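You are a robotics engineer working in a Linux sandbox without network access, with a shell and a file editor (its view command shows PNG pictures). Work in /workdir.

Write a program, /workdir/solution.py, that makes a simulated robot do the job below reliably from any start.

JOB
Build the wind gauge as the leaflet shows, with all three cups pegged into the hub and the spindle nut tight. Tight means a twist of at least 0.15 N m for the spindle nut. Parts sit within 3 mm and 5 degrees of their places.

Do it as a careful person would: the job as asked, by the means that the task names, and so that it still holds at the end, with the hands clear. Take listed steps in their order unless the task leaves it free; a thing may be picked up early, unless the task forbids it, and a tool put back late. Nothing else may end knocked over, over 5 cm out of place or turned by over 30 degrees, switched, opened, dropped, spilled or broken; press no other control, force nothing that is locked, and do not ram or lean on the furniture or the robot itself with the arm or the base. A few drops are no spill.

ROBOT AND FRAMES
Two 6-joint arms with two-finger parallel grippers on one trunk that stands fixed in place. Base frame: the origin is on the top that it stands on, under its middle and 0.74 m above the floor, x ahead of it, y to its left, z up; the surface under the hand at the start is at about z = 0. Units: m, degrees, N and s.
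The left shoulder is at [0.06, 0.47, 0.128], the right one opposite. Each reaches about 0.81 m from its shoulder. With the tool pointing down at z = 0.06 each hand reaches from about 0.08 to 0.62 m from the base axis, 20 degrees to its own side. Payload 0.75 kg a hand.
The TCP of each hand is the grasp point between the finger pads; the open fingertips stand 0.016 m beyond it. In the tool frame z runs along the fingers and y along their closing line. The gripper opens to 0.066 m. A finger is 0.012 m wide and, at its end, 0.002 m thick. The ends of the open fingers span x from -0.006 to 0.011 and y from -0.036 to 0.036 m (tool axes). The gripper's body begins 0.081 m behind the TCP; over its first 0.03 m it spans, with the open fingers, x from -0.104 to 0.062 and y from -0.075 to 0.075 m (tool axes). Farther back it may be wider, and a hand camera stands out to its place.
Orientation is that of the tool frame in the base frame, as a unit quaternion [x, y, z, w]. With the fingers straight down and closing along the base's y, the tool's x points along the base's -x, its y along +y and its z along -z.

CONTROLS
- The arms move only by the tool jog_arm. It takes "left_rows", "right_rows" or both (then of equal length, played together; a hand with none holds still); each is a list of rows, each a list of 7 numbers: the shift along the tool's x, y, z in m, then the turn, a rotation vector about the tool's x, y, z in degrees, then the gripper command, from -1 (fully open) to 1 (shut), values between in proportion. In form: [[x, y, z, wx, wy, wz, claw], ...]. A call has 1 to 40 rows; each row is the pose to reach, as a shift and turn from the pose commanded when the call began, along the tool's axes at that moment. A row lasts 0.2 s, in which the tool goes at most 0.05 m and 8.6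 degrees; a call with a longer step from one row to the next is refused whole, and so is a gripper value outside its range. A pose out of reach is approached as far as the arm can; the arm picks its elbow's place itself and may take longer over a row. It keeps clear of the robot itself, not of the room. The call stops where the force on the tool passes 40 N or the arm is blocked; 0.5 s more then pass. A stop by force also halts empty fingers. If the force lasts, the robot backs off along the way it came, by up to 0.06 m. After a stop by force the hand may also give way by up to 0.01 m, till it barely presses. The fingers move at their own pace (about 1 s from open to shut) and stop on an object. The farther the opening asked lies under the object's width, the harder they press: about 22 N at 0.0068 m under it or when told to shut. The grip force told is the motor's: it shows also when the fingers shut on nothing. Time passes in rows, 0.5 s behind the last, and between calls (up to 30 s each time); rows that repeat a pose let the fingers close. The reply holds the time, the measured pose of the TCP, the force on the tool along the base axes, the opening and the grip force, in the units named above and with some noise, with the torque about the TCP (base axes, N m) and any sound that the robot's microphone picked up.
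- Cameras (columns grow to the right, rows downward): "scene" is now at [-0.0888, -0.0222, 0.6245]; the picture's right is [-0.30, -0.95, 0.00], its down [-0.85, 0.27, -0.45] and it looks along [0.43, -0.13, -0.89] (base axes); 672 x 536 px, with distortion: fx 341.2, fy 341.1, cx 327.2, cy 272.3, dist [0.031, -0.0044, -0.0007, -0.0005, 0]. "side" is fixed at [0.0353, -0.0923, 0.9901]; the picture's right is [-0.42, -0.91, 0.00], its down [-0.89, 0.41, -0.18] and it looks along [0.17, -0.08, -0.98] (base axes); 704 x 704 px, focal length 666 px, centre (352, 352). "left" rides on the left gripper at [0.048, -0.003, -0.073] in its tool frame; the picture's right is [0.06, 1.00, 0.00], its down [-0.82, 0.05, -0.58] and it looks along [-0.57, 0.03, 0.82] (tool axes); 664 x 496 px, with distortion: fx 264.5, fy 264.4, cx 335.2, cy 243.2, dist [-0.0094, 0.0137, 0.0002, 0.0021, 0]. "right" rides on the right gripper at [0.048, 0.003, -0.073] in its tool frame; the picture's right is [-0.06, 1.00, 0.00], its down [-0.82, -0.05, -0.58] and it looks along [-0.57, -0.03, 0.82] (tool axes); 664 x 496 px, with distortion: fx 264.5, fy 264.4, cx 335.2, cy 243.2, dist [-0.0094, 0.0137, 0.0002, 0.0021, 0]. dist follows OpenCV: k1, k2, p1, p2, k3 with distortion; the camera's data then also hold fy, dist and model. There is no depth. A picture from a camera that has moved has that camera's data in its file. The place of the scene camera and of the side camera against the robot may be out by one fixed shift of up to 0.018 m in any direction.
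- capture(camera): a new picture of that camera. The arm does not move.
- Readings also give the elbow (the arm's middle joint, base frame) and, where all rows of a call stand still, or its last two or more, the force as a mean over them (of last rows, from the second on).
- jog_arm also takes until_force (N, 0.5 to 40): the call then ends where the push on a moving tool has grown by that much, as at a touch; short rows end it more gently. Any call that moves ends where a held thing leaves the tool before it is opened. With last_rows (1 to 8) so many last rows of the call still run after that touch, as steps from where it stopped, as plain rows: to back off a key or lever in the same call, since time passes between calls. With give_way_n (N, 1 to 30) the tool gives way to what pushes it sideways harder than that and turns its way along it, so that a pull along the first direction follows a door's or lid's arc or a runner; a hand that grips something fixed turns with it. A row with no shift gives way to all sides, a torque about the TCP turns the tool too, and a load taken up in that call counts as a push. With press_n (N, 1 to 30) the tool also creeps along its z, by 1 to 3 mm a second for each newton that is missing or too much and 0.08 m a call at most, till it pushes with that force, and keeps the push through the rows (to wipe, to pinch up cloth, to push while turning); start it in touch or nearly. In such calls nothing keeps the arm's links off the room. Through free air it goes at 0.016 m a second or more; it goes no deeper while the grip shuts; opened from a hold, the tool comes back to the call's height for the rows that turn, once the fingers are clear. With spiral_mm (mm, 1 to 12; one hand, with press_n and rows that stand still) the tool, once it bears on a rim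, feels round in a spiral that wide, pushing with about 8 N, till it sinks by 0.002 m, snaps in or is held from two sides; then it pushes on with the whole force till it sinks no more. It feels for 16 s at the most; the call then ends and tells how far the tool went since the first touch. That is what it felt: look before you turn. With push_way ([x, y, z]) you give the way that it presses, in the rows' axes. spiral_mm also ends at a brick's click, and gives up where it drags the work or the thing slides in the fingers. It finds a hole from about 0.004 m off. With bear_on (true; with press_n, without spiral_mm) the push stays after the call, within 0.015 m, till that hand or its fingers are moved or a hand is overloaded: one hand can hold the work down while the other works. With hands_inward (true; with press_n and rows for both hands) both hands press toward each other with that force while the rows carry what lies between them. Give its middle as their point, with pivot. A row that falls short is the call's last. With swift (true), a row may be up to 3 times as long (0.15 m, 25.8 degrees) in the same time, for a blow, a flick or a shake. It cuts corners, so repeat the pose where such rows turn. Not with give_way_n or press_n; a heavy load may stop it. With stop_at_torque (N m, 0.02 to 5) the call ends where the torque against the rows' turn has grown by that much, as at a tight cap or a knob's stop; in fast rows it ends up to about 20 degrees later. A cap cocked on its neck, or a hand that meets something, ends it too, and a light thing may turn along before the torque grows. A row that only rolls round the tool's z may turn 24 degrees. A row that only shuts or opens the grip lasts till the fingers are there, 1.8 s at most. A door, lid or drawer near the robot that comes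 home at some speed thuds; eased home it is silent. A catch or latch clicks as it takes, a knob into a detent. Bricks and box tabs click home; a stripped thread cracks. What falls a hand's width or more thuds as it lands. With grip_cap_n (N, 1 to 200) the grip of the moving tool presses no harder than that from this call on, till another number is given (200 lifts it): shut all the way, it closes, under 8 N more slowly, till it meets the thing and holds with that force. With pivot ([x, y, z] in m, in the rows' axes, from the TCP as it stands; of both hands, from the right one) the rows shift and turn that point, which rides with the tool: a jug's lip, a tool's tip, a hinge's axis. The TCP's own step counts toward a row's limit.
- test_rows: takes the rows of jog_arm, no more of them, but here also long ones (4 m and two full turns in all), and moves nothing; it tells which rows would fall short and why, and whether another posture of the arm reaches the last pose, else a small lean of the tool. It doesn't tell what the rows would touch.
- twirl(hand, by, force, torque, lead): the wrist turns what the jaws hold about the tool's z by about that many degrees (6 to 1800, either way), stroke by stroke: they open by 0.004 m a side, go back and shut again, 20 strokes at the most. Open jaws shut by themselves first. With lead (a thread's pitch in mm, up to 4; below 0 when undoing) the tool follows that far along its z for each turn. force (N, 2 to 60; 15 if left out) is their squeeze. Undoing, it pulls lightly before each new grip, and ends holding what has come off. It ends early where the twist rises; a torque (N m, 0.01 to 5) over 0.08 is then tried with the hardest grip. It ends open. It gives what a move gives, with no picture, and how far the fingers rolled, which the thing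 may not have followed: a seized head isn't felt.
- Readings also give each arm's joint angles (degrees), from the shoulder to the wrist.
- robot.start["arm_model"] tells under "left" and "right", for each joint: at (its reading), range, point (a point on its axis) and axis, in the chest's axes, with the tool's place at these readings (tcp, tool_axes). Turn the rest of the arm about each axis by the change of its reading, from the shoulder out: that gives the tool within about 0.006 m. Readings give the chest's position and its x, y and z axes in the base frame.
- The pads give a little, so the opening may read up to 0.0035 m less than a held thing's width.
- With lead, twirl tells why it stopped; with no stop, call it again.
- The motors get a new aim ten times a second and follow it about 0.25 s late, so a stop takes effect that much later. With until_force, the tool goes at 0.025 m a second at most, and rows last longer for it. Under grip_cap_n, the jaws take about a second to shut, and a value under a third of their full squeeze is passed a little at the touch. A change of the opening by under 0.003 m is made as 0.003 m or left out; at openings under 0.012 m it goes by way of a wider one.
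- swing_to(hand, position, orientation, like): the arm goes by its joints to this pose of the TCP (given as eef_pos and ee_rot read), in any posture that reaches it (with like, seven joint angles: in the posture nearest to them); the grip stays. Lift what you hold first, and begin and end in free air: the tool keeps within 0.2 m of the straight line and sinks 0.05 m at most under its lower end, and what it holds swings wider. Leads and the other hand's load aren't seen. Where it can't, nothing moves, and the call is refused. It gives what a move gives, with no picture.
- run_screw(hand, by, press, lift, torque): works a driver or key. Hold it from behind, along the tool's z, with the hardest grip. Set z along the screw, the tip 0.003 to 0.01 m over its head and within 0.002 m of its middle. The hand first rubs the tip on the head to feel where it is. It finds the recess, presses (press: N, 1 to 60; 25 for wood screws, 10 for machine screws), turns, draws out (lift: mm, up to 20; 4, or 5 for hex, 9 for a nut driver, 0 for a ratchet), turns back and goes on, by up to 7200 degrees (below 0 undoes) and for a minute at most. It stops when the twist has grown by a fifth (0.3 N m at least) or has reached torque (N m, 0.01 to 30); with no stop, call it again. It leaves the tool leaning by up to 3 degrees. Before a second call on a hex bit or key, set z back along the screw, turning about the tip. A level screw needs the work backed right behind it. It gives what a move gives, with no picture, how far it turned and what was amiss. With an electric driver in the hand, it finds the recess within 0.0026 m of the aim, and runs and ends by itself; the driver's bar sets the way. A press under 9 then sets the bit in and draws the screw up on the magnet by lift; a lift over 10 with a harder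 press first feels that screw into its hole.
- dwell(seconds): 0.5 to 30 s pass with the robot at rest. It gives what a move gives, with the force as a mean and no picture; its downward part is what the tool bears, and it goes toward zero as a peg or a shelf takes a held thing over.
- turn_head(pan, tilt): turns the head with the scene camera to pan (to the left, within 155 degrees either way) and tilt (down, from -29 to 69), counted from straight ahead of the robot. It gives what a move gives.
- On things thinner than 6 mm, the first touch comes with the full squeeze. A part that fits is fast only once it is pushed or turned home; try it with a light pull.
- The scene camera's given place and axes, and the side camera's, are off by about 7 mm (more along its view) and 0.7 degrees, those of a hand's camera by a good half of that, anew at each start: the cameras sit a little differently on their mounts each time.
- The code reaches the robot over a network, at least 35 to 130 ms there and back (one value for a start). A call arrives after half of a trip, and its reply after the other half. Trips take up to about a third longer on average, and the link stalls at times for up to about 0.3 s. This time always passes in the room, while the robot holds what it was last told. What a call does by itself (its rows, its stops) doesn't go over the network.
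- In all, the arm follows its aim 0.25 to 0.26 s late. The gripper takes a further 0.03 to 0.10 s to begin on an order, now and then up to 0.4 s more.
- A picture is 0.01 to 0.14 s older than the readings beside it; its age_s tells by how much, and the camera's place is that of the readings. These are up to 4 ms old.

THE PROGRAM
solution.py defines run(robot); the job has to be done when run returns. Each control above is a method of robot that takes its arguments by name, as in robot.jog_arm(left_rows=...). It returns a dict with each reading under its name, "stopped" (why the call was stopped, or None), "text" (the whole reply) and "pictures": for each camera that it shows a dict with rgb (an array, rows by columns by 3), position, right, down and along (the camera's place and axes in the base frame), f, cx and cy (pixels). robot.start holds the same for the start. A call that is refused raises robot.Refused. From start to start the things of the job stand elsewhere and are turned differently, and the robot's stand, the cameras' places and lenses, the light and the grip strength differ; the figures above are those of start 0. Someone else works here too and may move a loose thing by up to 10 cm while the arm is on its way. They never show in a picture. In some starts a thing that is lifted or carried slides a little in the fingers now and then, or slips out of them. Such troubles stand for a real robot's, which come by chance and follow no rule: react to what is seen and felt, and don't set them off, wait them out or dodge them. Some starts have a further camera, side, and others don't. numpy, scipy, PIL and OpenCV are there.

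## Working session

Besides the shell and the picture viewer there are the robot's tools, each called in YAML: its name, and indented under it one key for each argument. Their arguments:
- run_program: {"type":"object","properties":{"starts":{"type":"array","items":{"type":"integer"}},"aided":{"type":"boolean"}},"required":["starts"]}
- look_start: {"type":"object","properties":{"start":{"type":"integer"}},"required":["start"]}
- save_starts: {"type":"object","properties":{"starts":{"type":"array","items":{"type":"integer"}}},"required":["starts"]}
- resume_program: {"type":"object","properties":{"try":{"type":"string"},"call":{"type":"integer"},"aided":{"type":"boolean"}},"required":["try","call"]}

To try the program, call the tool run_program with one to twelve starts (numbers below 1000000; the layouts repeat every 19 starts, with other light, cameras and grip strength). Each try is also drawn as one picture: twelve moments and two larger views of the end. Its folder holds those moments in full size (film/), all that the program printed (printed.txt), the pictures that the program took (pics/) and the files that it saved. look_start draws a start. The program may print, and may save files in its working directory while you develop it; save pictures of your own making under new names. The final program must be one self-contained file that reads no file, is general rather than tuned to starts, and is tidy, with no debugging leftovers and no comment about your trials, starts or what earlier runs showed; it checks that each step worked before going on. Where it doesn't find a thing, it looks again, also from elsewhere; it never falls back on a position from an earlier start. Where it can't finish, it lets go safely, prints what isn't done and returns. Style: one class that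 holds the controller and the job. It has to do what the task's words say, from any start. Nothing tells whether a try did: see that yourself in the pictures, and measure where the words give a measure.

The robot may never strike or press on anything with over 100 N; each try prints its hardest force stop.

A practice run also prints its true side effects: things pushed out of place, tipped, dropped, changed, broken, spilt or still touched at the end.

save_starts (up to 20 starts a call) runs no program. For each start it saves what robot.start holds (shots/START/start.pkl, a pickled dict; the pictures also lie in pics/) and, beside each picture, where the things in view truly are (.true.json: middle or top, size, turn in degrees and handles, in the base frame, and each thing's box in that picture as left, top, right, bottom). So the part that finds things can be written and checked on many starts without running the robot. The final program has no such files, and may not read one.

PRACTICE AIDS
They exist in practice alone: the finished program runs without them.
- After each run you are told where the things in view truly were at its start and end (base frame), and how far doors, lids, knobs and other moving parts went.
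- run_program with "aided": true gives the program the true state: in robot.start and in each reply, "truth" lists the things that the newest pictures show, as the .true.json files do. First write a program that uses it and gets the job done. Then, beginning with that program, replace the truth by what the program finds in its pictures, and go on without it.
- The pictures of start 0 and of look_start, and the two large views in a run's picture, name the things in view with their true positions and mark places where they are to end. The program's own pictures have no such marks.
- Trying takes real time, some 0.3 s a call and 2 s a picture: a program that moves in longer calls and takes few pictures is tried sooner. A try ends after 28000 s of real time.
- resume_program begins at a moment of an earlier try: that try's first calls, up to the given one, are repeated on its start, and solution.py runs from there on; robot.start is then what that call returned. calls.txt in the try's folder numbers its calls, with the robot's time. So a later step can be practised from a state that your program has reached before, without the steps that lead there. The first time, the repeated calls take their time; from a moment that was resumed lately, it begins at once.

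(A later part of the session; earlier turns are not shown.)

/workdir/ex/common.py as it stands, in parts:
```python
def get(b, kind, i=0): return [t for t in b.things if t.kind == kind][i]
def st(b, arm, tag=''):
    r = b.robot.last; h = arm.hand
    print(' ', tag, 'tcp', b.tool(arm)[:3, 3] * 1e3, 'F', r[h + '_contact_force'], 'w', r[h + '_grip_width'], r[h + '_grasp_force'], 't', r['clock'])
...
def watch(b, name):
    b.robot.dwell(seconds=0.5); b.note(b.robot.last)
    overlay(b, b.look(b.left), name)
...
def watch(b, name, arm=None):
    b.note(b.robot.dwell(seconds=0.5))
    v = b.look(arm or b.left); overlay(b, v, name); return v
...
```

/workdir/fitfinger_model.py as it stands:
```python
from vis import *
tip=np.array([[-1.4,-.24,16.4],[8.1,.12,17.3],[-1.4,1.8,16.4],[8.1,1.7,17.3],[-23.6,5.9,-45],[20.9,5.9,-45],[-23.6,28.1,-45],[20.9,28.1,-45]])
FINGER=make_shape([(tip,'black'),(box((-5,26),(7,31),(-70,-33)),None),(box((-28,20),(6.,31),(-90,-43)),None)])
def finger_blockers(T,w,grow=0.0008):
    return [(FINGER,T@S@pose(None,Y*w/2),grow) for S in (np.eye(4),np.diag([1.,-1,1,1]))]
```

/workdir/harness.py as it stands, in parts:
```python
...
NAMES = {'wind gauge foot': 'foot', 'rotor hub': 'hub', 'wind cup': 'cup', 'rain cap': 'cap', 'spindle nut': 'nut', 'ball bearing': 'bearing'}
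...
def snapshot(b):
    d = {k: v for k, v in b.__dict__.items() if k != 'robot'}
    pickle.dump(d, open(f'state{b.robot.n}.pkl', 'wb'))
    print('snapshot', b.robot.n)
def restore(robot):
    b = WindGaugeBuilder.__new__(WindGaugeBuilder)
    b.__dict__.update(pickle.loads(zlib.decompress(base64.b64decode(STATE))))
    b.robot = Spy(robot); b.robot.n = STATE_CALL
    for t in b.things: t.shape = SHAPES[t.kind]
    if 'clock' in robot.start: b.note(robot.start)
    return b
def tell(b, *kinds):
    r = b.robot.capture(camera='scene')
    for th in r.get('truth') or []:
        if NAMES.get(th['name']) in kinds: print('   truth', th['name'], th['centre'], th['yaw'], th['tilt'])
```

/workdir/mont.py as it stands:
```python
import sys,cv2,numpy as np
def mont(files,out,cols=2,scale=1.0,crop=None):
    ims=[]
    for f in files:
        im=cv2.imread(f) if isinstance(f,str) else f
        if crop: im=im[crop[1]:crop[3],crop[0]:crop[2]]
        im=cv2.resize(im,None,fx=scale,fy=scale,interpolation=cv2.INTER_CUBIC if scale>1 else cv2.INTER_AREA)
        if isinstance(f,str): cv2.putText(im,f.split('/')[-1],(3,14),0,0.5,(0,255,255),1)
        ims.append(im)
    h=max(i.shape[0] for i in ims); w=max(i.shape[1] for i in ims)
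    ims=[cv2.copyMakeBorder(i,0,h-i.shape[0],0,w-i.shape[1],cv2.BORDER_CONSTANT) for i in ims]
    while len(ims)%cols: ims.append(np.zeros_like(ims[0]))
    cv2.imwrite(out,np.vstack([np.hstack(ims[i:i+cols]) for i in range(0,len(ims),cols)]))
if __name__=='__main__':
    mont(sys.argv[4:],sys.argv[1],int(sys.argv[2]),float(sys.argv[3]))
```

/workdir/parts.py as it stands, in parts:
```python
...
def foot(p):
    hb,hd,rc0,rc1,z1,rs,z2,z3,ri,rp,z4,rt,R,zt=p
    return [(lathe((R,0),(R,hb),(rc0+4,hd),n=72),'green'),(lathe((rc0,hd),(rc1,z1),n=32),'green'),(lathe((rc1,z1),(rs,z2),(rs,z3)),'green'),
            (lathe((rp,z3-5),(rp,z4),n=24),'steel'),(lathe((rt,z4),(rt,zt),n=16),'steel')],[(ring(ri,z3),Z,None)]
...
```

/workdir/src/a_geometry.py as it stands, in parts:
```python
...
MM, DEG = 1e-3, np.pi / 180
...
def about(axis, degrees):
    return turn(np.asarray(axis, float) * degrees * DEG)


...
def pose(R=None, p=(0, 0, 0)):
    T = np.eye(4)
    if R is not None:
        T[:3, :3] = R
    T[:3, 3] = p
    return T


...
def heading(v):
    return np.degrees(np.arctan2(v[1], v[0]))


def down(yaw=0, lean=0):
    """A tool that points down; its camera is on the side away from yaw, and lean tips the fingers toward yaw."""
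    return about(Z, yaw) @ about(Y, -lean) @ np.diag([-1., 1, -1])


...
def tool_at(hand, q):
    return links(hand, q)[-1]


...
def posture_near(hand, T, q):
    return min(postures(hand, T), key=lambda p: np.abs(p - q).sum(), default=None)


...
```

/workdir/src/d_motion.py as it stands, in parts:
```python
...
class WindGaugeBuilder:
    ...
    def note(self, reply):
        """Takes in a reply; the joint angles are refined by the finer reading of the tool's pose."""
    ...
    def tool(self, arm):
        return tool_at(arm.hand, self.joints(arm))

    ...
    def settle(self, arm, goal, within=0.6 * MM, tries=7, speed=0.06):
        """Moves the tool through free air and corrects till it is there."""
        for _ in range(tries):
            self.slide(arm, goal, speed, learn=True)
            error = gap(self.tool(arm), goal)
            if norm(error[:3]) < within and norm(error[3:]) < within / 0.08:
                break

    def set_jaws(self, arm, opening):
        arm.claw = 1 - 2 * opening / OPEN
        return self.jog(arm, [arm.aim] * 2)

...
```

```bash
cd /workdir; cat build.py harness.py ex/common.py dev.py; cat ex/e8.py ex/e7.py ex/e6.py ex/e1.py ex/e2.py
```

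```text
"""build.py [script.py [run_dir call]]: concatenates src into solution.py, with the harness and an experiment if given."""
import sys, glob, base64, zlib, pickle
parts = [open(f).read().strip('\n') for f in sorted(glob.glob('/workdir/src/*.py'))]
text = parts[0]
for p in parts[1:]:
    text += ('\n\n' if p.startswith('    ') else '\n\n\n') + p
text += '\n'
if len(sys.argv) > 1:
    if len(sys.argv) > 2:
        d = glob.glob(f'/workdir/runs/{sys.argv[2]}*/state{sys.argv[3]}.pkl')[0]
        st = pickle.load(open(d, 'rb'))
        for t in st['things']: t.shape = None
        text += f"STATE = {base64.b64encode(zlib.compress(pickle.dumps(st)))!r}\nSTATE_CALL = {sys.argv[3]}\n"
    text += open('/workdir/harness.py').read() + open('/workdir/ex/common.py').read() + open(sys.argv[1]).read()
open('/workdir/solution.py', 'w').write(text)
compile(text, 'solution.py', 'exec')
print(len(text.split('\n')), 'lines')
# ---- development only
import pickle, base64, zlib, traceback
np.set_printoptions(precision=2, suppress=True, linewidth=200)
U = np.array([1e3] * 3 + [57.3] * 3)
NAMES = {'wind gauge foot': 'foot', 'rotor hub': 'hub', 'wind cup': 'cup', 'rain cap': 'cap', 'spindle nut': 'nut', 'ball bearing': 'bearing'}
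class Spy:
    def __init__(self, robot):
        self.r, self.start, self.Refused, self.n, self.last, self.truth = robot, robot.start, robot.Refused, 0, robot.start, robot.start.get('truth')
    def __getattr__(self, name):
        def f(**k):
            self.n += 1
            r = getattr(self.r, name)(**k)
            if 'clock' in r: self.last = r
            if r.get('truth'): self.truth = r['truth']
            if r.get('stopped'): print('  STOP', self.n, name, r['stopped'])
            extra = [l for l in r['text'].split('\n') if not l.startswith(('left_', 'right_', 'clock', 'chest', 'head', 'left joints', 'right joints')) and l.strip()] if name != 'capture' else []
            if extra: print('  TEXT', self.n, name, ' | '.join(extra)[:400])
            return r
        return f
def true_pose(th, shape):
    R = about(Z, th['yaw'])
    if th['name'] == 'wind cup' and th['tilt'] > 45:
        ext = th['foot_top_z'][1] - th['foot_top_z'][0]
        a = min(np.arange(0, 30, 0.2), key=lambda a: abs(0.104 * np.sin(np.radians(a)) + 0.031 * np.cos(np.radians(a)) - ext))
        R = R @ about(Y, -a) @ about(X, th['tilt'])
    c = shape.middle.copy()
    if th['name'] == 'rotor hub': c[:2] = 0
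    return pose(R, th['centre'] - R @ c)
def from_truth(b, truth):
    for th in truth:
        if th['name'] in NAMES:
            k = NAMES[th['name']]
            b.things.append(Record(kind=k, shape=SHAPES[k], T=true_pose(th, SHAPES[k]), fitted=False))
            if k == 'foot': b.foot = b.things[-1]; b.foot.T = shift([*th['centre'][:2], 0])
        if 'leaflet' in th['name']:
            P = grid(np.linspace(-.21, .21, 22), np.linspace(0, 1, 16))
            b.fixtures['leaflet'] = apply(pose(about(Z, th['yaw']), [*th['centre'][:2], 0]), np.c_[P[:, 0], -0.0965 + 0.14 * P[:, 1], 0.265 * P[:, 1]])
def overlay(b, view, name, items=None, zoom=None):
    items = items or [(t, b.tool(a) @ a.hold if (a := next((a for a in b.arms.values() if a.held is t), None)) else t.T) for t in b.things]
    im = np.clip(255 * (np.maximum(view.rgb[..., ::-1], 0) / 255) ** 0.7, 0, 255).astype(np.uint8)
    im = cv2.resize(im, None, fx=2, fy=2, interpolation=cv2.INTER_CUBIC)
    for t, T in items:
        l = outline(view, t.shape, inv(view.T) @ T, b.blockers(view, t))
        for p, o in zip(l.uv, l.outer):
            cv2.circle(im, tuple((((p + 0.5) * 2 - 0.5) * 16).astype(int)), 14, (0, 255, 255) if o else (255, 255, 0), -1, cv2.LINE_AA, 4)
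    cv2.putText(im, f'{b.robot.n} {name}', (330, 60), 0, 1.0, (255, 0, 0), 2)
    cv2.imwrite(f'o{b.robot.n:04d}_{name}.jpg', im, [1, 92])
def snapshot(b):
    d = {k: v for k, v in b.__dict__.items() if k != 'robot'}
    pickle.dump(d, open(f'state{b.robot.n}.pkl', 'wb'))
    print('snapshot', b.robot.n)
def restore(robot):
    b = WindGaugeBuilder.__new__(WindGaugeBuilder)
    b.__dict__.update(pickle.loads(zlib.decompress(base64.b64decode(STATE))))
    b.robot = Spy(robot); b.robot.n = STATE_CALL
    for t in b.things: t.shape = SHAPES[t.kind]
    if 'clock' in robot.start: b.note(robot.start)
    return b
def tell(b, *kinds):
    r = b.robot.capture(camera='scene')
    for th in r.get('truth') or []:
        if NAMES.get(th['name']) in kinds: print('   truth', th['name'], th['centre'], th['yaw'], th['tilt'])
def get(b, kind, i=0): return [t for t in b.things if t.kind == kind][i]
def st(b, arm, tag=''):
    r = b.robot.last; h = arm.hand
    print(' ', tag, 'tcp', b.tool(arm)[:3, 3] * 1e3, 'F', r[h + '_contact_force'], 'w', r[h + '_grip_width'], r[h + '_grasp_force'], 't', r['clock'])
def pick(b, arm, thing, grasp, opening):
    """grasp: function of the thing's pose"""
    b.set_jaws(arm, opening)
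    back = lambda d: grasp(thing.T) @ shift(-d * Z)
    b.go(arm, back(0.07)); b.settle(arm, back(0.07), 3 * MM)
    views = [b.look(arm)]
    T0 = thing.T
    T = b.search(thing, views[0], [thing.T], grid(span(10, 1), span(10, 1), [0]) * MM)[0][1]
    thing.T, sh = b.refine(thing, T, views, (3, 3, 2, 5, 5, 10))
    print(' seen', thing.kind, gap(T0, thing.T) * U, sh)
    b.settle(arm, back(0.03), 1.5 * MM)
    views.append(b.look(arm))
    thing.T, sh = b.refine(thing, thing.T, views, (3, 3, 2, 5, 5, 10))
    print(' seen', thing.kind, gap(T0, thing.T) * U, sh); overlay(b, views[-1], 'pre')
    b.settle(arm, back(0.012), 0.8 * MM)
    b.settle(arm, back(0), 1.0 * MM, 2)
    b.set_jaws(arm, 0); st(b, arm, 'shut')
    arm.held, arm.hold = thing, inv(b.tool(arm)) @ thing.T
    b.slide(arm, shift(0.05 * Z) @ b.tool(arm)); st(b, arm, 'lifted')
    in_hand(b, arm)
def in_hand(b, arm):
    v = b.look(arm); tool = b.tool(arm)
    T, sh = b.refine(arm.held, tool @ arm.hold, [v], (3, 1, 3, 3, 8, 3), axes=tool[:3, :3])
    print(' hold', gap(arm.hold, inv(tool) @ T) * U, sh, (inv(tool) @ T)[:3, 3] * 1e3); arm.hold = inv(tool) @ T
    overlay(b, v, 'hold')
    return v
def upright(yaw, z):
    return lambda T: pose(down(yaw), T[:3, 3] + (z + 0.016) * Z)
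def over(b, arm, z, yaw):
    """tool pose that puts the held round thing upright on the axis at height z"""
    R = down(yaw); a = R @ arm.hold[:3, 2]
    R = turn(unit(np.cross(a, Z)) * angle(a, Z) * DEG) @ R
    return pose(R, b.foot.T[:3, 3] + z * Z - R @ arm.hold[:3, 3])
def watch(b, name):
    b.robot.dwell(seconds=0.5); b.note(b.robot.last)
    overlay(b, b.look(b.left), name)
def watcher(b, z=0.12):
    R = down(-75, 75) @ about(Z, 0)
    b.go(b.left, pose(R, b.foot.T[:3, 3] + z * Z - R @ [-0.02, 0, 0.11]))
def press(b, arm, newtons, way=-Z):
    q = b.joints(arm); frames = links(arm.hand, q)
    w = np.sign(way @ jacobian(frames, frames[-1][:3, 3])[:3]) * (np.abs(way @ jacobian(frames, frames[-1][:3, 3])[:3]) > 0.03)
    aims = [tool_at(arm.hand, b.command(arm, q, w, way * newtons * k)) for k in (0.25, 0.5, 0.75, 1, 1, 1)]
    b.jog(arm, aims); st(b, arm, f'press {newtons}')
def watch(b, name, arm=None):
    b.note(b.robot.dwell(seconds=0.5))
    v = b.look(arm or b.left); overlay(b, v, name); return v
def side_grasp(s, lean=0, x=0.023):
    """tool in the cup's frame, coming from the open side; s=+1: camera on the bowl's side"""
    R = about(Z, lean) @ np.column_stack([s * X, s * Z, -Y])
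    return pose(R, np.array([x, 0, 0.0209]) - R @ [0.003, 0, 0.0075])
def seat(b, hub, i): return hub.T @ pose(THIRDS[i]) @ shift([0.0182, 0, 0.003])
def see_hub(b, views, spread=(2, 2, 2, 0.5, 0.5, 10)):
    hub = get(b, 'hub'); T0 = hub.T
    hub.T, sh = b.refine(hub, hub.T, views, spread); print(' hub', gap(T0, hub.T) * U, sh)
def along_axis(yaw, z):
    def f(T):
        a = T[:3, 2]; R = turn(unit(np.cross(Z, a)) * angle(a, Z) * DEG) @ down(yaw)
        return pose(R, T[:3, 3] + (z + 0.016) * a - 0.003 * R[:, 0])
    return f
def roll(b, arm, by, step=20, **opt):
    n = int(np.ceil(abs(by) / step))
    rows = [[0, 0, 0, 0, 0, float(by * min(k + 1, n) / n), float(arm.claw)] for k in range(n + 2)]
    q0 = arm.read[5]
    r = b.note(b.robot.jog_arm(**{arm.hand + '_rows': rows}, **opt))
    arm.aim = arm.aim @ pose(about(Z, by))
    c = posture_near(arm.hand, arm.aim, arm.read)
    print('   roll', round(by), 'went', round((arm.read[5] - q0) / DEG, 1), 'lead', (c - arm.read)[5] / DEG if c is not None else None, 'tq', r[arm.hand + '_torque'], b.tool(arm)[:3, 3] * 1e3)
    return r
import pickle,time,sys,json
for f in ('a_geometry','b_shapes','c_vision'): exec(open(f'/workdir/src/{f}.py').read())
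np.set_printoptions(precision=2,suppress=True,linewidth=200)
from mont import mont
from vis import draw
def joints(r,h):
    q=DEG*np.delete(r[h+'_joint angles'],2)*mirror(h)
    T=pose(Rotation.from_quat(r[h+'_ee_rot']).as_matrix(),r[h+'_eef_pos'])
    F=links(h,q); w=np.r_[[1/(0.1*MM)]*3,[1/(0.05*DEG)]*3]
    A=np.vstack([jacobian(F,F[-1][:3,3])*w[:,None],np.eye(6)/(0.04*DEG)])
    return q+np.linalg.lstsq(A,np.r_[gap(F[-1],T)*w,np.zeros(6)],rcond=None)[0]
U=np.array([1e3]*3+[57.3]*3)
def run(robot):
    b = restore(robot); arm = b.right
    F = b.foot.T[:3, 3]; hub = get(b, 'hub')
    b.park(b.left); R = down(-75, 80); b.go(b.left, pose(R, F + 0.13 * Z - R @ [-0.03, 0, 0.15]))
    t = get(b, 'cap'); t.T = t.T @ nudge(np.array([-0.0009, 0.0004, -0.001, 0.038, 0.208, 0]))
    pick(b, arm, t, lambda T: pose(down(-90, 0), T[:3, 3] + 0.0165 * Z), 0.066)
    b.go(arm, over(b, arm, 0.165, -20)); b.settle(arm, over(b, arm, 0.158, -20))
    v = in_hand(b, arm)
    for z in (0.155, 0.142, 0.13, 0.122):
        goal = over(b, arm, z, -20)
        b.settle(arm, goal, tries=3 if z > 0.14 else 1, speed=0.03); print(z, gap(goal, b.tool(arm)) * U); st(b, arm)
    t.T = b.tool(arm) @ arm.hold
    b.set_jaws(arm, 0.066); arm.held = None
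    b.slide(arm, shift(0.04 * Z) @ b.tool(arm)); watch(b, 'after'); tell(b, 'hub', 'cap')
    t = get(b, 'nut')
    pick(b, arm, t, upright(60, 0.003), 0.045)
    b.go(arm, over(b, arm, 0.165, 170)); b.settle(arm, over(b, arm, 0.158, 170))
    v = in_hand(b, arm)
    b.settle(arm, over(b, arm, 0.154, 170), 0.4 * MM); watch(b, 'nut'); snapshot(b)
    for z in (0.147, 0.141):
        goal = over(b, arm, z, 170)
        b.settle(arm, goal, tries=1, speed=0.01); print(z, gap(goal, b.tool(arm)) * U); st(b, arm)
    watch(b, 'nut'); tell(b, 'nut'); snapshot(b)
    for k in range(8):
        for _ in range(3): roll(b, arm, (160 - arm.read[5] / DEG) / (3 - _))
        tell(b, 'nut', 'foot', 'cap')
        b.set_jaws(arm, 0.04)
        roll(b, arm, -160 - arm.read[5] / DEG)
        b.settle(arm, pose(down(heading(-b.tool(arm)[:3, 0])), F + (0.163 - 0.0009 * k) * Z), tries=3)
        b.set_jaws(arm, 0); snapshot(b)
    watch(b, 'end')
def run(robot):
    b = restore(robot); arm = b.right
    b.slide(b.left, b.tool(b.left) @ shift(-0.13 * Z))
    for k in range(4):
        b.note(b.robot.twirl(hand='right', by=720, force=15, torque=0.25, lead=1.0)); st(b, arm); print(b.robot.last['right_joint angles'], b.robot.last['right_torque']); watch(b, 'twirl'); tell(b, 'nut', 'foot')
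def run(robot):
    b = restore(robot); arm = b.right
    F = b.foot.T[:3, 3]; hub = get(b, 'hub')
    b.park(b.left); watcher(b, 0.13)
    t = get(b, 'cap'); t.T = t.T @ nudge(np.array([-0.0009, 0.0004, -0.001, 0.038, 0.208, 0]))
    print(t.T[:3, 2], t.T[:3, 3])
    pick(b, arm, t, along_axis(heading(t.T[:3, 2]) % 180, 0.0015), 0.066)
    b.go(arm, over(b, arm, 0.165, 40)); b.settle(arm, over(b, arm, 0.158, 40))
    v = in_hand(b, arm)
    for z in (0.155, 0.142, 0.13, 0.122):
        goal = over(b, arm, z, 40)
        b.settle(arm, goal, tries=3 if z > 0.14 else 1, speed=0.03); print(z, gap(goal, b.tool(arm)) * U); st(b, arm)
    t.T = b.tool(arm) @ arm.hold
    b.set_jaws(arm, 0.066); arm.held = None
    b.slide(arm, pose(down(40), F + 0.18 * Z)); watch(b, 'after'); tell(b, 'hub', 'cap')
    t = get(b, 'nut')
    pick(b, arm, t, along_axis(60, 0.002), 0.045)
    b.go(arm, over(b, arm, 0.165, 40)); b.settle(arm, over(b, arm, 0.158, 40))
    v = in_hand(b, arm)
    b.settle(arm, over(b, arm, 0.154, 40), 0.4 * MM); watch(b, 'nut'); snapshot(b)
    for z in (0.150, 0.146, 0.142):
        goal = over(b, arm, z, 40)
        b.settle(arm, goal, tries=1, speed=0.01); print(z, gap(goal, b.tool(arm)) * U); st(b, arm)
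    watch(b, 'nut'); tell(b, 'nut'); snapshot(b)
    for k in range(3):
        b.note(b.robot.twirl(hand='right', by=720, force=15, torque=0.25, lead=1.0)); st(b, arm); watch(b, 'twirl'); tell(b, 'nut', 'foot', 'cap', 'hub')
def run(robot):
    b = WindGaugeBuilder(Spy(robot))
    from_truth(b, robot.start['truth'])
    b.foot.T = shift([0.008, -0.006, 0]) @ b.foot.T
    b.park(b.left)
    b.calibrate()
    snapshot(b)
    arm = b.right
    goal = pose(down(20), [0.3, -0.3, 0.2])
    b.go(arm, goal)
    print('swing', gap(goal, b.tool(arm)) * U)
    rng = np.random.default_rng(0)
    for d in ([0, 0, 0], [0, 0, -0.06], [0, 0, -0.02], [0.002, 0, 0], [0, -0.002, 0], [0, 0, 0.03], [0.001, 0.001, -0.001]):
        goal = shift(d) @ goal
        out = []
        for k in range(5):
            b.slide(arm, goal, learn=True); e = gap(goal, b.tool(arm)) * U; out.append(e[:3].round(1))
            if norm(e[:3]) < 0.4: break
        print(d, *out, e[3:], b.robot.last['clock'])
    print(arm.trim / DEG)
    snapshot(b)
def run(robot):
    b = restore(robot); arm = b.right
    t = get(b, 'bearing')
    pick(b, arm, t, upright(10, 0.0055), 0.05)
    watcher(b)
    b.go(arm, over(b, arm, 0.165, 40)); b.settle(arm, over(b, arm, 0.158, 40))
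    v = in_hand(b, arm)
    T = b.sight_foot(v, 5); print('foot', gap(b.foot.T, T) * U if T is not None else None)
    snapshot(b)
    for z in (0.155, 0.142, 0.13, 0.11, 0.09, 0.083, 0.078, 0.074):
        goal = over(b, arm, z, 40)
        b.settle(arm, goal, tries=3 if z > 0.14 else 1, speed=0.03); print(z, gap(goal, b.tool(arm)) * U); st(b, arm)
        if z in (0.142, 0.083, 0.074): watch(b, f'z{z}')
    b.set_jaws(arm, 0.05); arm.held = None; t.T = b.foot.T @ shift(0.078 * Z)
    b.slide(arm, over(b, arm, 0.17, 40)); watch(b, 'after'); overlay(b, b.look(arm), 'top'); tell(b, 'bearing', 'foot')
    snapshot(b)
```

View /workdir/start0/pics/000_scene.png

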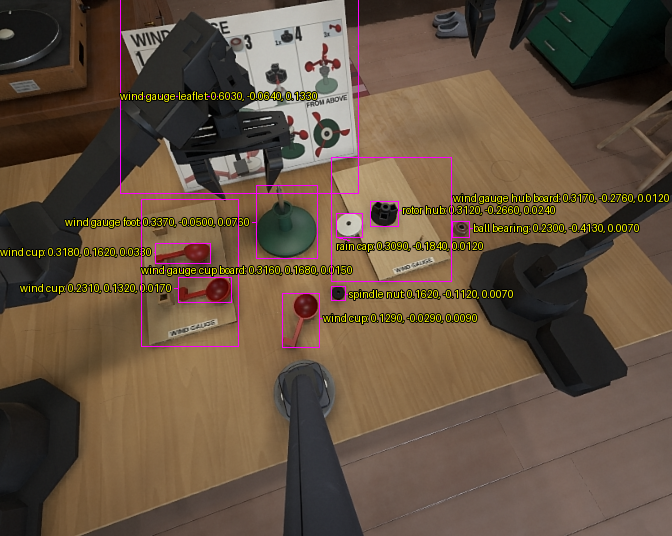

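```bash
cd /workdir; ls runs/014_start0 runs/016_start0; tail -30 runs/014_start0/calls.txt | cut -c1-250; cat fitparts.py | head -30; python3 -c "
import json;print(json.dumps(json.load(open('shots/0/pics/000_scene.true.json')))[:3000])"
```

```text
runs/014_start0:
calls.txt
film
film.png
o0213_pre.jpg
o0225_hold.jpg
o0235_hold.jpg
o0247_after.jpg
o0256_pre.jpg
o0264_hold.jpg
o0270_hold.jpg
o0275_nut.jpg
o0280_nut.jpg
o0284_twirl.jpg
o0288_twirl.jpg
o0292_twirl.jpg
pics
printed.txt
solution.py
state275.pkl
state281.pkl

runs/016_start0:
calls.txt
film
film.png
o0214_pre.jpg
o0220_hold.jpg
o0230_hold.jpg
o0242_after.jpg
o0251_pre.jpg
o0258_hold.jpg
o0268_hold.jpg
o0274_nut.jpg
o0278_nut.jpg
o0359_end.jpg
pics
printed.txt
solution.py
state274.pkl
state279.pkl
state289.pkl
state299.pkl
state307.pkl
state317.pkl
state327.pkl
state337.pkl
state347.pkl
state357.pkl
264 293.8 s capture
265 295.0 s swing_to
266 296.8 s swing_to
267 297.7 s jog_arm
268 298.8 s jog_arm
269 299.7 s jog_arm
270 299.8 s capture
271 300.9 s jog_arm
272 301.8 s jog_arm
273 302.8 s jog_arm
274 303.8 s dwell
275 303.8 s capture
276 305.4 s jog_arm
277 306.9 s jog_arm
278 308.1 s jog_arm
279 309.1 s dwell
280 309.1 s capture
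281 309.4 s capture
282 338.6 s twirl
283 339.6 s dwell
284 339.7 s capture
285 339.9 s capture
286 368.5 s twirl
287 369.5 s dwell
288 369.6 s capture
289 369.8 s capture
290 438.3 s twirl
291 439.3 s dwell
292 439.3 s capture
293 439.5 s capture
from ba import *
from parts import *
from fitfinger_model import FINGER,finger_blockers
import pickle,sys,json
from mont import mont
np.set_printoptions(precision=2,suppress=True,linewidth=200)
M=pickle.load(open('mount.pkl','rb')); FF=pickle.load(open('fingerfit.pkl','rb'))
NAMES={'wind gauge foot':'foot','rotor hub':'hub','wind cup':'cup','rain cap':'cap','spindle nut':'nut','ball bearing':'bearing'}
def true_pose(th,shape):
    R=about(Z,th['yaw'])
    if th['name']=='wind cup' and th['tilt']>45:
        ext=th['foot_top_z'][1]-th['foot_top_z'][0]
        a=min(np.arange(0,30,0.2),key=lambda a:abs(0.104*np.sin(np.radians(a))+0.031*np.cos(np.radians(a))-ext))
        R=R@about(Y,-a)@about(X,th['tilt'])
    c=(shape.V.min(0)+shape.V.max(0))/2
    if th['name']=='rotor hub': c[:2]=0
    return pose(R,th['centre']-R@c)
def things(s):
    d={}
    for c in ['scene','side','left','right']:
        for th in json.load(open(f'shots/{s}/pics/000_{c}.true.json'))['things']:
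            if th['name'] in NAMES: d[(th['name'],tuple(th['centre']))]=th
    return list(d.values())
def build(starts,params,close=True):
    vars={k:np.array(v,float) for k,v in params.items()}; sig={}
    shapes={k:make_shape(*b(vars[k])) for k,b in builders.items()}
    obs=[];shots=[]
    for s in starts:
        objs=[]
        for i,th in enumerate(things(s)):
{"time_s": 0.0, "things": [{"name": "ball bearing", "centre": [0.23, -0.413, 0.007], "size": [0.03, 0.03, 0.014], "yaw": 104.0, "tilt": 0, "foot_top_z": [0.0, 0.014], "box": [452, 221, 469, 237]}, {"name": "rotor hub", "centre": [0.312, -0.266, 0.024], "size": [0.058, 0.058, 0.031], "yaw": -89.0, "tilt": 0, "foot_top_z": [0.008, 0.039], "box": [370, 201, 398, 226]}, {"name": "wind cup", "centre": [0.129, -0.029, 0.009], "size": [0.104, 0.031, 0.05], "yaw": -35.0, "tilt": 90, "foot_top_z": [-0.018, 0.037], "box": [282, 293, 319, 347]}, {"name": "wind cup", "centre": [0.318, 0.162, 0.033], "size": [0.104, 0.031, 0.05], "yaw": -91.0, "tilt": 1, "foot_top_z": [0.007, 0.059], "box": [155, 243, 210, 263]}, {"name": "wind cup", "centre": [0.231, 0.132, 0.017], "size": [0.104, 0.031, 0.05], "yaw": -99.0, "tilt": 90, "foot_top_z": [-0.01, 0.045], "box": [178, 277, 231, 302]}, {"name": "rain cap", "centre": [0.309, -0.184, 0.012], "size": [0.056, 0.056, 0.012], "yaw": 102.0, "tilt": 12, "foot_top_z": [-0.001, 0.024], "box": [336, 213, 362, 237]}, {"name": "spindle nut", "centre": [0.162, -0.112, 0.007], "size": [0.026, 0.026, 0.014], "yaw": -138.0, "tilt": 0, "foot_top_z": [0.0, 0.014], "box": [331, 286, 345, 300]}, {"name": "wind gauge foot", "centre": [0.337, -0.05, 0.076], "size": [0.13, 0.13, 0.151], "yaw": -90.0, "tilt": 0, "foot_top_z": [0.0, 0.151], "box": [256, 185, 317, 258]}, {"name": "wind gauge cup board",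 "centre": [0.316, 0.168, 0.015], "size": [0.16, 0.3, 0.029], "yaw": -91.0, "tilt": 0, "foot_top_z": [0.0, 0.029], "box": [141, 199, 238, 346]}, {"name": "wind gauge leaflet", "centre": [0.603, -0.064, 0.133], "size": [0.42, 0.193, 0.265], "yaw": -91.0, "tilt": 0, "foot_top_z": [0.0, 0.265], "box": [120, -4, 358, 193]}, {"name": "wind gauge hub board", "centre": [0.317, -0.276, 0.012], "size": [0.16, 0.3, 0.024], "yaw": -89.0, "tilt": 0, "foot_top_z": [0.0, 0.024], "box": [331, 157, 451, 281]}]}
```

```bash
cd /workdir; cat > ex/e9.py <<'EOF'
def run(robot):
    b = restore(robot); arm = b.right
    F = b.foot.T[:3, 3]
    print(arm.read / DEG); st(b, arm)
    def roll2(by, step=12, **opt):
        n = int(np.ceil(abs(by) / step))
        rows = [[0, 0, 0, 0, 0, float(by * min(k + 1, n) / n), float(arm.claw)] for k in range(n + 2)]
        q0 = arm.read[5]
        r = b.note(b.robot.jog_arm(**{arm.hand + '_rows': rows}, **opt))
        arm.aim = arm.aim @ pose(about(Z, by))
        if r['stopped']: arm.aim = tool_at(arm.hand, arm.read)
        c = posture_near(arm.hand, arm.aim, arm.read)
        print('   roll', round(by), 'went', round((arm.read[5] - q0) / DEG, 1), 'lead', round((c - arm.read)[5] / DEG, 2) if c is not None else None, 'tq', r[arm.hand + '_torque'], r[arm.hand + '_contact_force'], b.tool(arm)[:3, 3] * 1e3, r[arm.hand + '_grip_width'])
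        return r
    z = b.tool(arm)[2, 3]
    for k in range(6):
        for _ in range(3): roll2((160 - arm.read[5] / DEG) / (3 - _))
        tell(b, 'nut', 'foot')
        z = b.tool(arm)[2, 3]
        b.set_jaws(arm, 0.04)
        roll2(-160 - arm.read[5] / DEG, 22)
        b.settle(arm, pose(down(heading(-b.tool(arm)[:3, 0])), F + z * Z), tries=3)
        b.set_jaws(arm, 0); snapshot(b)
    watch(b, 'end')
EOF
python3 build.py ex/e9.py 014_start0 281; grep -n "" runs/014_start0/printed.txt | tail -40 | cut -c1-220
```

```text
845 lines
13:   tcp [342.04 -46.95 166.33] F [9.0, 14.6, 4.9] w 0.0 15.5 t 271.7
14:0.122 [-1.05 -0.37  8.77  0.66 -0.39 -0.09]
15:   tcp [341.82 -47.12 166.44] F [5.0, 9.6, 10.1] w 0.0 15.8 t 272.9
16:   truth rotor hub [0.337, -0.05, 0.11] -50.0 2
17:   truth rain cap [0.309, -0.184, 0.012] 102.0 12
18: seen nut [-2.75  1.37 -1.52  3.13 -1.16  1.67] 0.9811320754716981
19: seen nut [-2.58  1.45 -1.08  3.85 -2.03  0.53] 0.734375
20:  shut tcp [ 161.01 -109.35   17.16] F [-0.6, -3.9, 0.6] w 0.0245 21.9 t 291.9
21:  lifted tcp [ 161.77 -109.21   67.39] F [0.6, 0.0, -6.5] w 0.0245 22.7 t 293.7
22: hold [-0.5  -0.59 -0.42 -0.23 -0.19  0.17] 0.5909090909090909 [ 2.74  0.14 17.38]
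23: hold [-0.17 -0.09  0.18 -0.06 -0.67  0.26] 0.5362318840579711 [ 2.56  0.05 17.56]
24:snapshot 275
25:0.15 [ 0.22  0.17  2.27 -0.02 -0.12 -0.04]
26:   tcp [336.89 -48.43 169.79] F [4.9, 8.5, 3.5] w 0.0245 22.2 t 305.4
27:0.146 [ 0.24  0.17 -0.72 -0.05 -0.08 -0.04]
28:   tcp [336.91 -48.43 162.81] F [8.3, 13.8, 2.4] w 0.0245 22.1 t 306.9
29:0.142 [ 0.48 -0.3   0.99  0.05 -0.05 -0.13]
30:   tcp [337.15 -48.9  160.51] F [9.4, 13.1, 3.6] w 0.0245 22.1 t 308.1
31:   truth spindle nut [0.337, -0.05, 0.151] -157.0 0
32:snapshot 281
33:  STOP 282 twirl the arm has no room for the strokes
34:  TEXT 282 twirl fingers rolled: 133.0 | strokes: 5 | stopped: the arm has no room for the strokes
35:   tcp [334.94 -51.31 156.41] F [2.8, 5.1, 1.4] w 0.0245 13.7 t 338.6
36:   truth rotor hub [0.337, -0.05, 0.11] -50.0 2
37:   truth rain cap [0.309, -0.184, 0.012] 102.0 12
38:   truth spindle nut [0.337, -0.05, 0.151] 74.0 0
39:   truth wind gauge foot [0.337, -0.05, 0.076] -90.0 0
40:  STOP 286 twirl the arm has no room for the strokes
41:  TEXT 286 twirl fingers rolled: 3.0 | strokes: 3 | stopped: the arm has no room for the strokes
42:   tcp [335.3  -50.53 152.78] F [1.3, 3.6, 0.2] w 0.023 12.7 t 368.5
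43:   truth rotor hub [0.337, -0.05, 0.11] -50.0 2
44:   truth rain cap [0.309, -0.184, 0.012] 102.0 12
45:   truth spindle nut [0.337, -0.05, 0.151] 74.0 0
46:   truth wind gauge foot [0.337, -0.05, 0.076] -90.0 0
47:  TEXT 290 twirl fingers rolled: 3.0 | strokes: 3
48:   tcp [335.08 -50.23 139.48] F [-3.6, -5.2, 0.0] w 0.066 0.1 t 438.3
49:   truth rotor hub [0.337, -0.05, 0.11] -46.0 2
50:   truth rain cap [0.309, -0.184, 0.012] 102.0 12
51:   truth spindle nut [0.337, -0.05, 0.151] 74.0 0
52:   truth wind gauge foot [0.337, -0.05, 0.076] -90.0 0
```

resume_program:
  try: "014_start0"
  call: 281
  aided: true

```text
start 0: the program ran to its end; ended at 412 s after 60 calls; force stops 0; side effects: wind nut is still touched; picture: runs/017_start0/film.png
truly, at the start (base frame, m): ball bearing middle [0.23, -0.413, 0.007], turned 104.0 degrees; rotor hub middle [0.312, -0.266, 0.024], turned -89.0 degrees; wind cup middle [0.129, -0.029, 0.009], turned -35.0 degrees; wind cup middle [0.318, 0.162, 0.033], turned -91.0 degrees; wind cup middle [0.231, 0.132, 0.017], turned -99.0 degrees; rain cap middle [0.309, -0.184, 0.012], turned 102.0 degrees; spindle nut middle [0.162, -0.112, 0.007], turned -138.0 degrees; wind gauge foot middle [0.337, -0.05, 0.076], turned -90.0 degrees; wind gauge cup board middle [0.316, 0.168, 0.015], turned -91.0 degrees; wind gauge leaflet middle [0.603, -0.064, 0.133], turned -91.0 degrees; wind gauge hub board middle [0.317, -0.276, 0.012], turned -89.0 degrees
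truly, at the end (base frame, m): ball bearing middle [0.337, -0.05, 0.087], turned 133.0 degrees; rotor hub middle [0.337, -0.05, 0.11], turned -50.0 degrees; wind cup middle [0.129, -0.029, 0.009], turned -35.0 degrees; wind cup middle [0.318, 0.162, 0.033], turned -91.0 degrees; wind cup middle [0.367, 0.007, 0.117], turned 70.0 degrees; rain cap middle [0.309, -0.184, 0.012], turned 102.0 degrees; spindle nut middle [0.337, -0.05, 0.147], turned -94.0 degrees; wind gauge foot middle [0.337, -0.05, 0.076], turned -90.0 degrees; wind gauge cup board middle [0.316, 0.168, 0.015], turned -91.0 degrees; wind gauge leaflet middle [0.603, -0.064, 0.133], turned -91.0 degrees; wind gauge hub board middle [0.317, -0.276, 0.012], turned -89.0 degrees
4.7, 0.3] [335.49 -50.86 158.73] 0.025
   roll 107 went 106.6 lead 0.18 tq [0.17, 0.12, 0.12] [-4.6, -9.5, 0.0] [334.85 -51.37 158.37] 0.025
   truth spindle nut [0.337, -0.05, 0.15] 101.0 0
   truth wind gauge foot [0.337, -0.05, 0.076] -90.0 0
   roll -320 went -319.6 lead -0.25 tq [0.11, -0.06, -0.13] [3.9, 4.6, 1.5] [335.63 -49.01 160.92] 0.0398
snapshot 299
   roll 107 went 106.2 lead 0.39 tq [-0.17, 0.11, 0.11] [1.7, 0.8, 0.4] [334.51 -50.88 157.96] 0.025
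   roll 107 went 106.9 lead 0.22 tq [0.06, -0.04, 0.17] [1.1, 0.6, -0.4] [335.21 -50.98 157.66] 0.025
   roll 107 went 106.5 lead 0.2 tq [0.04, 0.04, 0.15] [2.0, 1.2, -1.8] [334.91 -51.24 157.45] 0.025
   truth spindle nut [0.337, -0.05, 0.149] 142.0 0
   truth wind gauge foot [0.337, -0.05, 0.076] -90.0 0
   roll -320 went -319.7 lead -0.12 tq [-0.11, 0.01, -0.15] [6.9, 10.3, 1.5] [334.41 -51.63 158.82] 0.0398
snapshot 309
   roll 107 went 106.5 lead 0.38 tq [-0.12, 0.16, 0.13] [3.9, 6.6, 2.9] [335.05 -51.34 157.39] 0.0242
   roll 107 went 106.4 lead 0.5 tq [-0.04, -0.02, 0.15] [-0.7, -1.8, 0.0] [334.47 -50.96 157.15] 0.0242
   roll 107 went 106.8 lead 0.4 tq [-0.09, 0.15, 0.11] [5.0, 5.9, 2.0] [334.81 -50.67 156.9 ] 0.0242
   truth spindle nut [0.337, -0.05, 0.148] -178.0 0
   truth wind gauge foot [0.337, -0.05, 0.076] -90.0 0
   roll -320 went -319.7 lead -0.23 tq [0.12, -0.06, -0.14] [1.8, 3.2, -0.1] [334.26 -50.46 155.57] 0.0403
snapshot 319
   roll 106 went 106.2 lead 0.39 tq [0.19, -0.02, 0.15] [-7.4, -12.4, -2.0] [334.88 -50.64 156.35] 0.025
   roll 107 went 106.6 lead 0.36 tq [-0.22, 0.14, 0.12] [4.6, 6.5, 3.4] [335.55 -51.   155.96] 0.025
   roll 107 went 106.7 lead 0.26 tq [0.06, 0.01, 0.11] [-2.9, -6.0, -0.7] [334.99 -51.52 155.78] 0.025
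   truth spindle nut [0.337, -0.05, 0.147] -137.0 0
   truth wind gauge foot [0.337, -0.05, 0.076] -90.0 0
   roll -320 went -319.5 lead -0.34 tq [-0.04, 0.04, -0.07] [2.1, 4.5, 2.0] [335.95 -49.47 158.59] 0.0401
snapshot 329
   roll 106 went 106.3 lead 0.44 tq [-0.06, 0.06, 0.16] [0.7, -0.4, -0.1] [334.81 -50.95 155.16] 0.0247
   roll 107 went 106.6 lead 0.34 tq [-0.13, 0.17, 0.13] [8.1, 11.0, 1.0] [334.94 -51.04 154.95] 0.0247
   roll 106 went 106.2 lead 0.59 tq [0.12, -0.09, 0.15] [-3.4, -6.1, -3.2] [334.79 -51.23 154.84] 0.0247
   truth spindle nut [0.337, -0.05, 0.147] -94.0 0
   truth wind gauge foot [0.337, -0.05, 0.076] -90.0 0
   roll -320 went -319.8 lead -0.28 tq [0.03, -0.09, -0.11] [6.3, 8.5, 1.0] [335.77 -49.36 157.  ] 0.0396
snapshot 339
```

```bash
cd /workdir; python3 - <<'EOF'
s=open('ex/e9.py').read()
s=s[:s.index("    z = b.tool(arm)[2, 3]\n    for k")]
s+='''    for k in range(8):
        stop = False
        for _ in range(4):
            r = roll2((160 - arm.read[5] / DEG) / (4 - _), 8, stop_at_torque=0.2)
            if r['stopped']: stop = True; break
        tell(b, 'nut', 'foot')
        if stop: break
        z = b.tool(arm)[2, 3]
        b.set_jaws(arm, 0.04)
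        roll2(-160 - arm.read[5] / DEG, 22)
        b.settle(arm, pose(down(heading(-b.tool(arm)[:3, 0])), F + z * Z), tries=3)
        b.set_jaws(arm, 0); snapshot(b)
    watch(b, 'end'); snapshot(b)
'''
open('ex/e10.py','w').write(s)
EOF
python3 build.py ex/e10.py 017_start0 339; head -12 runs/017_start0/printed.txt | cut -c1-200
```

```text
848 lines
[56.83 31.21 57.08  0.01 91.36 16.43]
   tcp [337.08 -48.97 160.43] F [7.4, 12.2, 3.1] w 0.0245 22.3 t 309.4
   roll 48 went 47.3 lead 0.3 tq [0.02, -0.07, 0.08] [1.8, 0.0, -1.5] [337.85 -51.27 160.19] 0.0245
   roll 48 went 48.1 lead 0.35 tq [0.17, -0.01, 0.15] [0.5, -1.1, -1.3] [336.74 -53.05 160.23] 0.0245
   roll 48 went 48.1 lead 0.43 tq [-0.23, 0.27, 0.13] [3.6, 4.3, 2.4] [334.55 -53.28 160.27] 0.0245
   truth spindle nut [0.337, -0.05, 0.151] 60.0 0
   truth wind gauge foot [0.337, -0.05, 0.076] -90.0 0
   roll -320 went -319.6 lead -0.49 tq [-0.11, 0.11, -0.13] [3.7, 6.6, 1.5] [337.26 -50.36 162.19] 0.0403
snapshot 291
   roll 106 went 106.2 lead 0.29 tq [0.01, 0.05, 0.1] [-1.0, -3.4, 0.1] [334.8  -50.17 158.82] 0.025
   roll 107 went 106.6 lead 0.27 tq [0.0, -0.05, 0.12] [-2.5, -4.7, 0.3] [335.49 -50.86 158.73] 0.025
   roll 107 went 106.6 lead 0.18 tq [0.17, 0.12, 0.12] [-4.6, -9.5, 0.0] [334.85 -51.37 158.37] 0.025
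```

resume_program:
  try: "017_start0"
  call: 339
  aided: true

```text
start 0: the program ran to its end; ended at 445 s after 17 calls; force stops 0; side effects: none; picture: runs/018_start0/film.png
truly, at the start (base frame, m): ball bearing middle [0.23, -0.413, 0.007], turned 104.0 degrees; rotor hub middle [0.312, -0.266, 0.024], turned -89.0 degrees; wind cup middle [0.129, -0.029, 0.009], turned -35.0 degrees; wind cup middle [0.318, 0.162, 0.033], turned -91.0 degrees; wind cup middle [0.231, 0.132, 0.017], turned -99.0 degrees; rain cap middle [0.309, -0.184, 0.012], turned 102.0 degrees; spindle nut middle [0.162, -0.112, 0.007], turned -138.0 degrees; wind gauge foot middle [0.337, -0.05, 0.076], turned -90.0 degrees; wind gauge cup board middle [0.316, 0.168, 0.015], turned -91.0 degrees; wind gauge leaflet middle [0.603, -0.064, 0.133], turned -91.0 degrees; wind gauge hub board middle [0.317, -0.276, 0.012], turned -89.0 degrees
truly, at the end (base frame, m): ball bearing middle [0.332, -0.041, 0.087], turned 123.0 degrees; rotor hub middle [0.332, -0.04, 0.11], turned -61.0 degrees; wind cup middle [0.129, -0.029, 0.009], turned -35.0 degrees; wind cup middle [0.318, 0.162, 0.033], turned -91.0 degrees; wind cup middle [0.373, 0.01, 0.117], turned 59.0 degrees; rain cap middle [0.309, -0.184, 0.012], turned 102.0 degrees; spindle nut middle [0.332, -0.04, 0.145], turned -168.0 degrees; wind gauge foot middle [0.332, -0.04, 0.076], turned -101.0 degrees; wind gauge cup board middle [0.316, 0.168, 0.015], turned -91.0 degrees; wind gauge hub board middle [0.317, -0.276, 0.012], turned -89.0 degrees; wind gauge leaflet middle [0.603, -0.064, 0.133], turned -91.0 degrees
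[  56.84   29.84   60.41    0.18   88.81 -159.79]
   tcp [334.66 -51.4  154.97] F [-6.4, -10.0, 0.1] w 0.0247 22.0 t 410.5
   roll 80 went 79.4 lead 0.37 tq [0.06, 0.14, 0.14] [-6.0, -9.9, 0.8] [334.7  -50.87 154.79] 0.0247
   roll 80 went 80.3 lead 0.19 tq [0.22, -0.01, 0.13] [-8.0, -13.2, 0.3] [335.23 -50.58 154.69] 0.0245
   roll 80 went 80.1 lead 0.14 tq [-0.26, 0.19, 0.04] [3.9, 4.8, 3.8] [335.54 -51.1  154.48] 0.0245
   roll 80 went 79.8 lead 0.33 tq [-0.2, 0.16, 0.15] [2.9, 4.5, 5.1] [334.89 -51.18 154.28] 0.0245
   truth spindle nut [0.337, -0.05, 0.146] -55.0 0
   truth wind gauge foot [0.337, -0.05, 0.076] -90.0 0
   roll -320 went -319.1 lead -0.4 tq [-0.1, 0.01, -0.09] [2.0, 2.1, 1.6] [336.48 -49.53 155.23] 0.0396
snapshot 350
   roll 80 went 79.7 lead 0.42 tq [0.03, 0.1, 0.18] [-4.5, -11.2, -0.1] [335.45 -51.31 154.66] 0.025
   roll 80 went 79.7 lead 0.63 tq [-0.11, -0.02, 0.21] [-3.7, -5.4, 0.8] [328.7  -49.13 154.52] 0.0242
  STOP 353 jog_arm stopped in row 11 (right hand): the held thing left the tool; the commanded pose is now the measured one
  TEXT 353 jog_arm stopped in row 11 (right hand): the held thing left the tool; the commanded pose is now the measured one
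   roll 80 went 80.1 lead 0.0 tq [0.01, 0.06, -0.02] [-1.2, -1.9, -0.8] [311.66 -35.83 154.3 ] 0.0
   truth spindle nut [0.332, -0.04, 0.145] -168.0 0
   truth wind gauge foot [0.332, -0.04, 0.076] -101.0 0
snapshot 356
```

```bash
cd /workdir; python3 - <<'EOF'
s=open('ex/e9.py').read()
s=s[:s.index("    z = b.tool(arm)[2, 3]\n    for k")]
s+='''    def yaws():
        r = b.robot.capture(camera='scene')
        return [(th['yaw'], th['centre'][0], th['centre'][1]) for k in ('nut', 'foot') for th in r['truth'] if NAMES.get(th['name']) == k]
    r = roll2(200, 8, stop_at_torque=0.05); print(yaws())
    z = b.tool(arm)[2, 3]
    b.set_jaws(arm, 0.04)
    R = down(heading(-b.tool(arm)[:3, 0]))
    b.settle(arm, pose(R, F + 0.156 * Z - 0.003 * R[:, 0]), tries=4)
    b.set_jaws(arm, 0); snapshot(b); print(yaws())
    for k in range(14):
        r = roll2(4, 2); print(yaws())
        if r['stopped']: break
    watch(b, 'end'); snapshot(b)
'''
open('ex/e10.py','w').write(s)
EOF
python3 build.py ex/e10.py 018_start0 350
```

```text
848 lines
```

resume_program:
  try: "018_start0"
  call: 350
  aided: true

```text
start 0: the program ran to its end; ended at 465 s after 39 calls; force stops 0; side effects: wind nut is still touched; picture: runs/019_start0/film.png
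truly, at the start (base frame, m): ball bearing middle [0.23, -0.413, 0.007], turned 104.0 degrees; rotor hub middle [0.312, -0.266, 0.024], turned -89.0 degrees; wind cup middle [0.129, -0.029, 0.009], turned -35.0 degrees; wind cup middle [0.318, 0.162, 0.033], turned -91.0 degrees; wind cup middle [0.231, 0.132, 0.017], turned -99.0 degrees; rain cap middle [0.309, -0.184, 0.012], turned 102.0 degrees; spindle nut middle [0.162, -0.112, 0.007], turned -138.0 degrees; wind gauge foot middle [0.337, -0.05, 0.076], turned -90.0 degrees; wind gauge cup board middle [0.316, 0.168, 0.015], turned -91.0 degrees; wind gauge leaflet middle [0.603, -0.064, 0.133], turned -91.0 degrees; wind gauge hub board middle [0.317, -0.276, 0.012], turned -89.0 degrees
truly, at the end (base frame, m): ball bearing middle [0.337, -0.05, 0.087], turned 133.0 degrees; rotor hub middle [0.337, -0.05, 0.11], turned -50.0 degrees; wind cup middle [0.129, -0.029, 0.009], turned -35.0 degrees; wind cup middle [0.318, 0.162, 0.033], turned -91.0 degrees; wind cup middle [0.368, 0.007, 0.117], turned 70.0 degrees; rain cap middle [0.309, -0.184, 0.012], turned 102.0 degrees; spindle nut middle [0.337, -0.05, 0.145], turned -158.0 degrees; wind gauge foot middle [0.337, -0.05, 0.076], turned -90.0 degrees; wind gauge cup board middle [0.316, 0.168, 0.015], turned -91.0 degrees; wind gauge leaflet middle [0.603, -0.064, 0.133], turned -91.0 degrees; wind gauge hub board middle [0.317, -0.276, 0.012], turned -89.0 degrees
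row 15 (right hand): the torque grew by the amount asked; the commanded pose is now the measured one
  TEXT 351 jog_arm stopped in row 15 (right hand): the torque grew by the amount asked; the commanded pose is now the measured one
   roll 200 went 110.8 lead -0.0 tq [0.05, -0.07, -0.3] [-2.1, -2.9, 0.8] [334.87 -50.45 154.68] 0.0242
[(-150.0, 0.337, -0.05), (-90.0, 0.337, -0.05)]
snapshot 358
[(-150.0, 0.337, -0.05), (-90.0, 0.337, -0.05)]
   roll 4 went 3.2 lead 1.56 tq [-0.15, 0.08, 0.38] [2.6, 3.1, 4.9] [333.97 -47.01 159.61] 0.0245
[(-150.0, 0.337, -0.05), (-90.0, 0.337, -0.05)]
   roll 4 went 3.8 lead 1.72 tq [0.21, -0.06, 0.41] [-4.0, -8.8, -0.2] [334.2  -47.   159.64] 0.0245
[(-153.0, 0.337, -0.05), (-90.0, 0.337, -0.05)]
   roll 4 went 4.2 lead 1.54 tq [-0.07, 0.12, 0.4] [0.1, -0.3, 1.4] [334.47 -47.02 159.48] 0.0245
[(-157.0, 0.337, -0.05), (-90.0, 0.337, -0.05)]
   roll 4 went 3.8 lead 1.76 tq [-0.08, 0.06, 0.37] [4.3, 4.8, 5.4] [334.57 -46.61 159.19] 0.0247
[(-157.0, 0.337, -0.05), (-90.0, 0.337, -0.05)]
   roll 4 went 4.2 lead 1.53 tq [-0.21, 0.08, 0.3] [7.7, 10.5, 8.1] [334.79 -47.09 159.12] 0.025
[(-157.0, 0.337, -0.05), (-90.0, 0.337, -0.05)]
   roll 4 went 3.9 lead 1.66 tq [0.01, -0.17, 0.3] [-0.8, -1.9, 2.3] [335.21 -47.81 159.09] 0.025
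[(-157.0, 0.337, -0.05), (-90.0, 0.337, -0.05)]
   roll 4 went 4.4 lead 1.23 tq [0.26, -0.05, 0.24] [-5.3, -10.2, 0.1] [335.46 -48.01 159.08] 0.025
[(-157.0, 0.337, -0.05), (-90.0, 0.337, -0.05)]
   roll 4 went 4.0 lead 1.24 tq [-0.15, 0.09, 0.21] [4.3, 4.2, 3.3] [335.64 -47.89 158.89] 0.0247
[(-157.0, 0.337, -0.05), (-90.0, 0.337, -0.05)]
   roll 4 went 3.8 lead 1.48 tq [-0.11, 0.11, 0.25] [4.4, 3.8, 3.6] [335.84 -47.93 159.01] 0.0245
[(-157.0, 0.337, -0.05), (-90.0, 0.337, -0.05)]
   roll 4 went 3.9 lead 1.59 tq [-0.12, 0.1, 0.31] [4.5, 3.5, 4.4] [336.06 -47.99 158.9 ] 0.0245
[(-158.0, 0.337, -0.05), (-90.0, 0.337, -0.05)]
   roll 4 went 3.8 lead 1.81 tq [0.03, -0.15, 0.4] [1.0, 0.1, 1.8] [336.28 -48.27 158.84] 0.0247
[(-158.0, 0.337, -0.05), (-90.0, 0.337, -0.05)]
   roll 4 went 4.2 lead 1.61 tq [-0.11, 0.15, 0.34] [3.8, 3.2, 3.5] [336.42 -48.27 158.72] 0.025
[(-158.0, 0.337, -0.05), (-90.0, 0.337, -0.05)]
   roll 4 went 4.3 lead 1.35 tq [-0.09, 0.05, 0.3] [5.9, 5.1, 5.3] [336.52 -48.33 158.56] 0.025
[(-158.0, 0.337, -0.05), (-90.0, 0.337, -0.05)]
   roll 4 went 3.9 lead 1.43 tq [-0.14, 0.13, 0.27] [5.6, 5.9, 5.2] [336.72 -48.54 158.45] 0.025
[(-158.0, 0.337, -0.05), (-90.0, 0.337, -0.05)]
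snapshot 389
```

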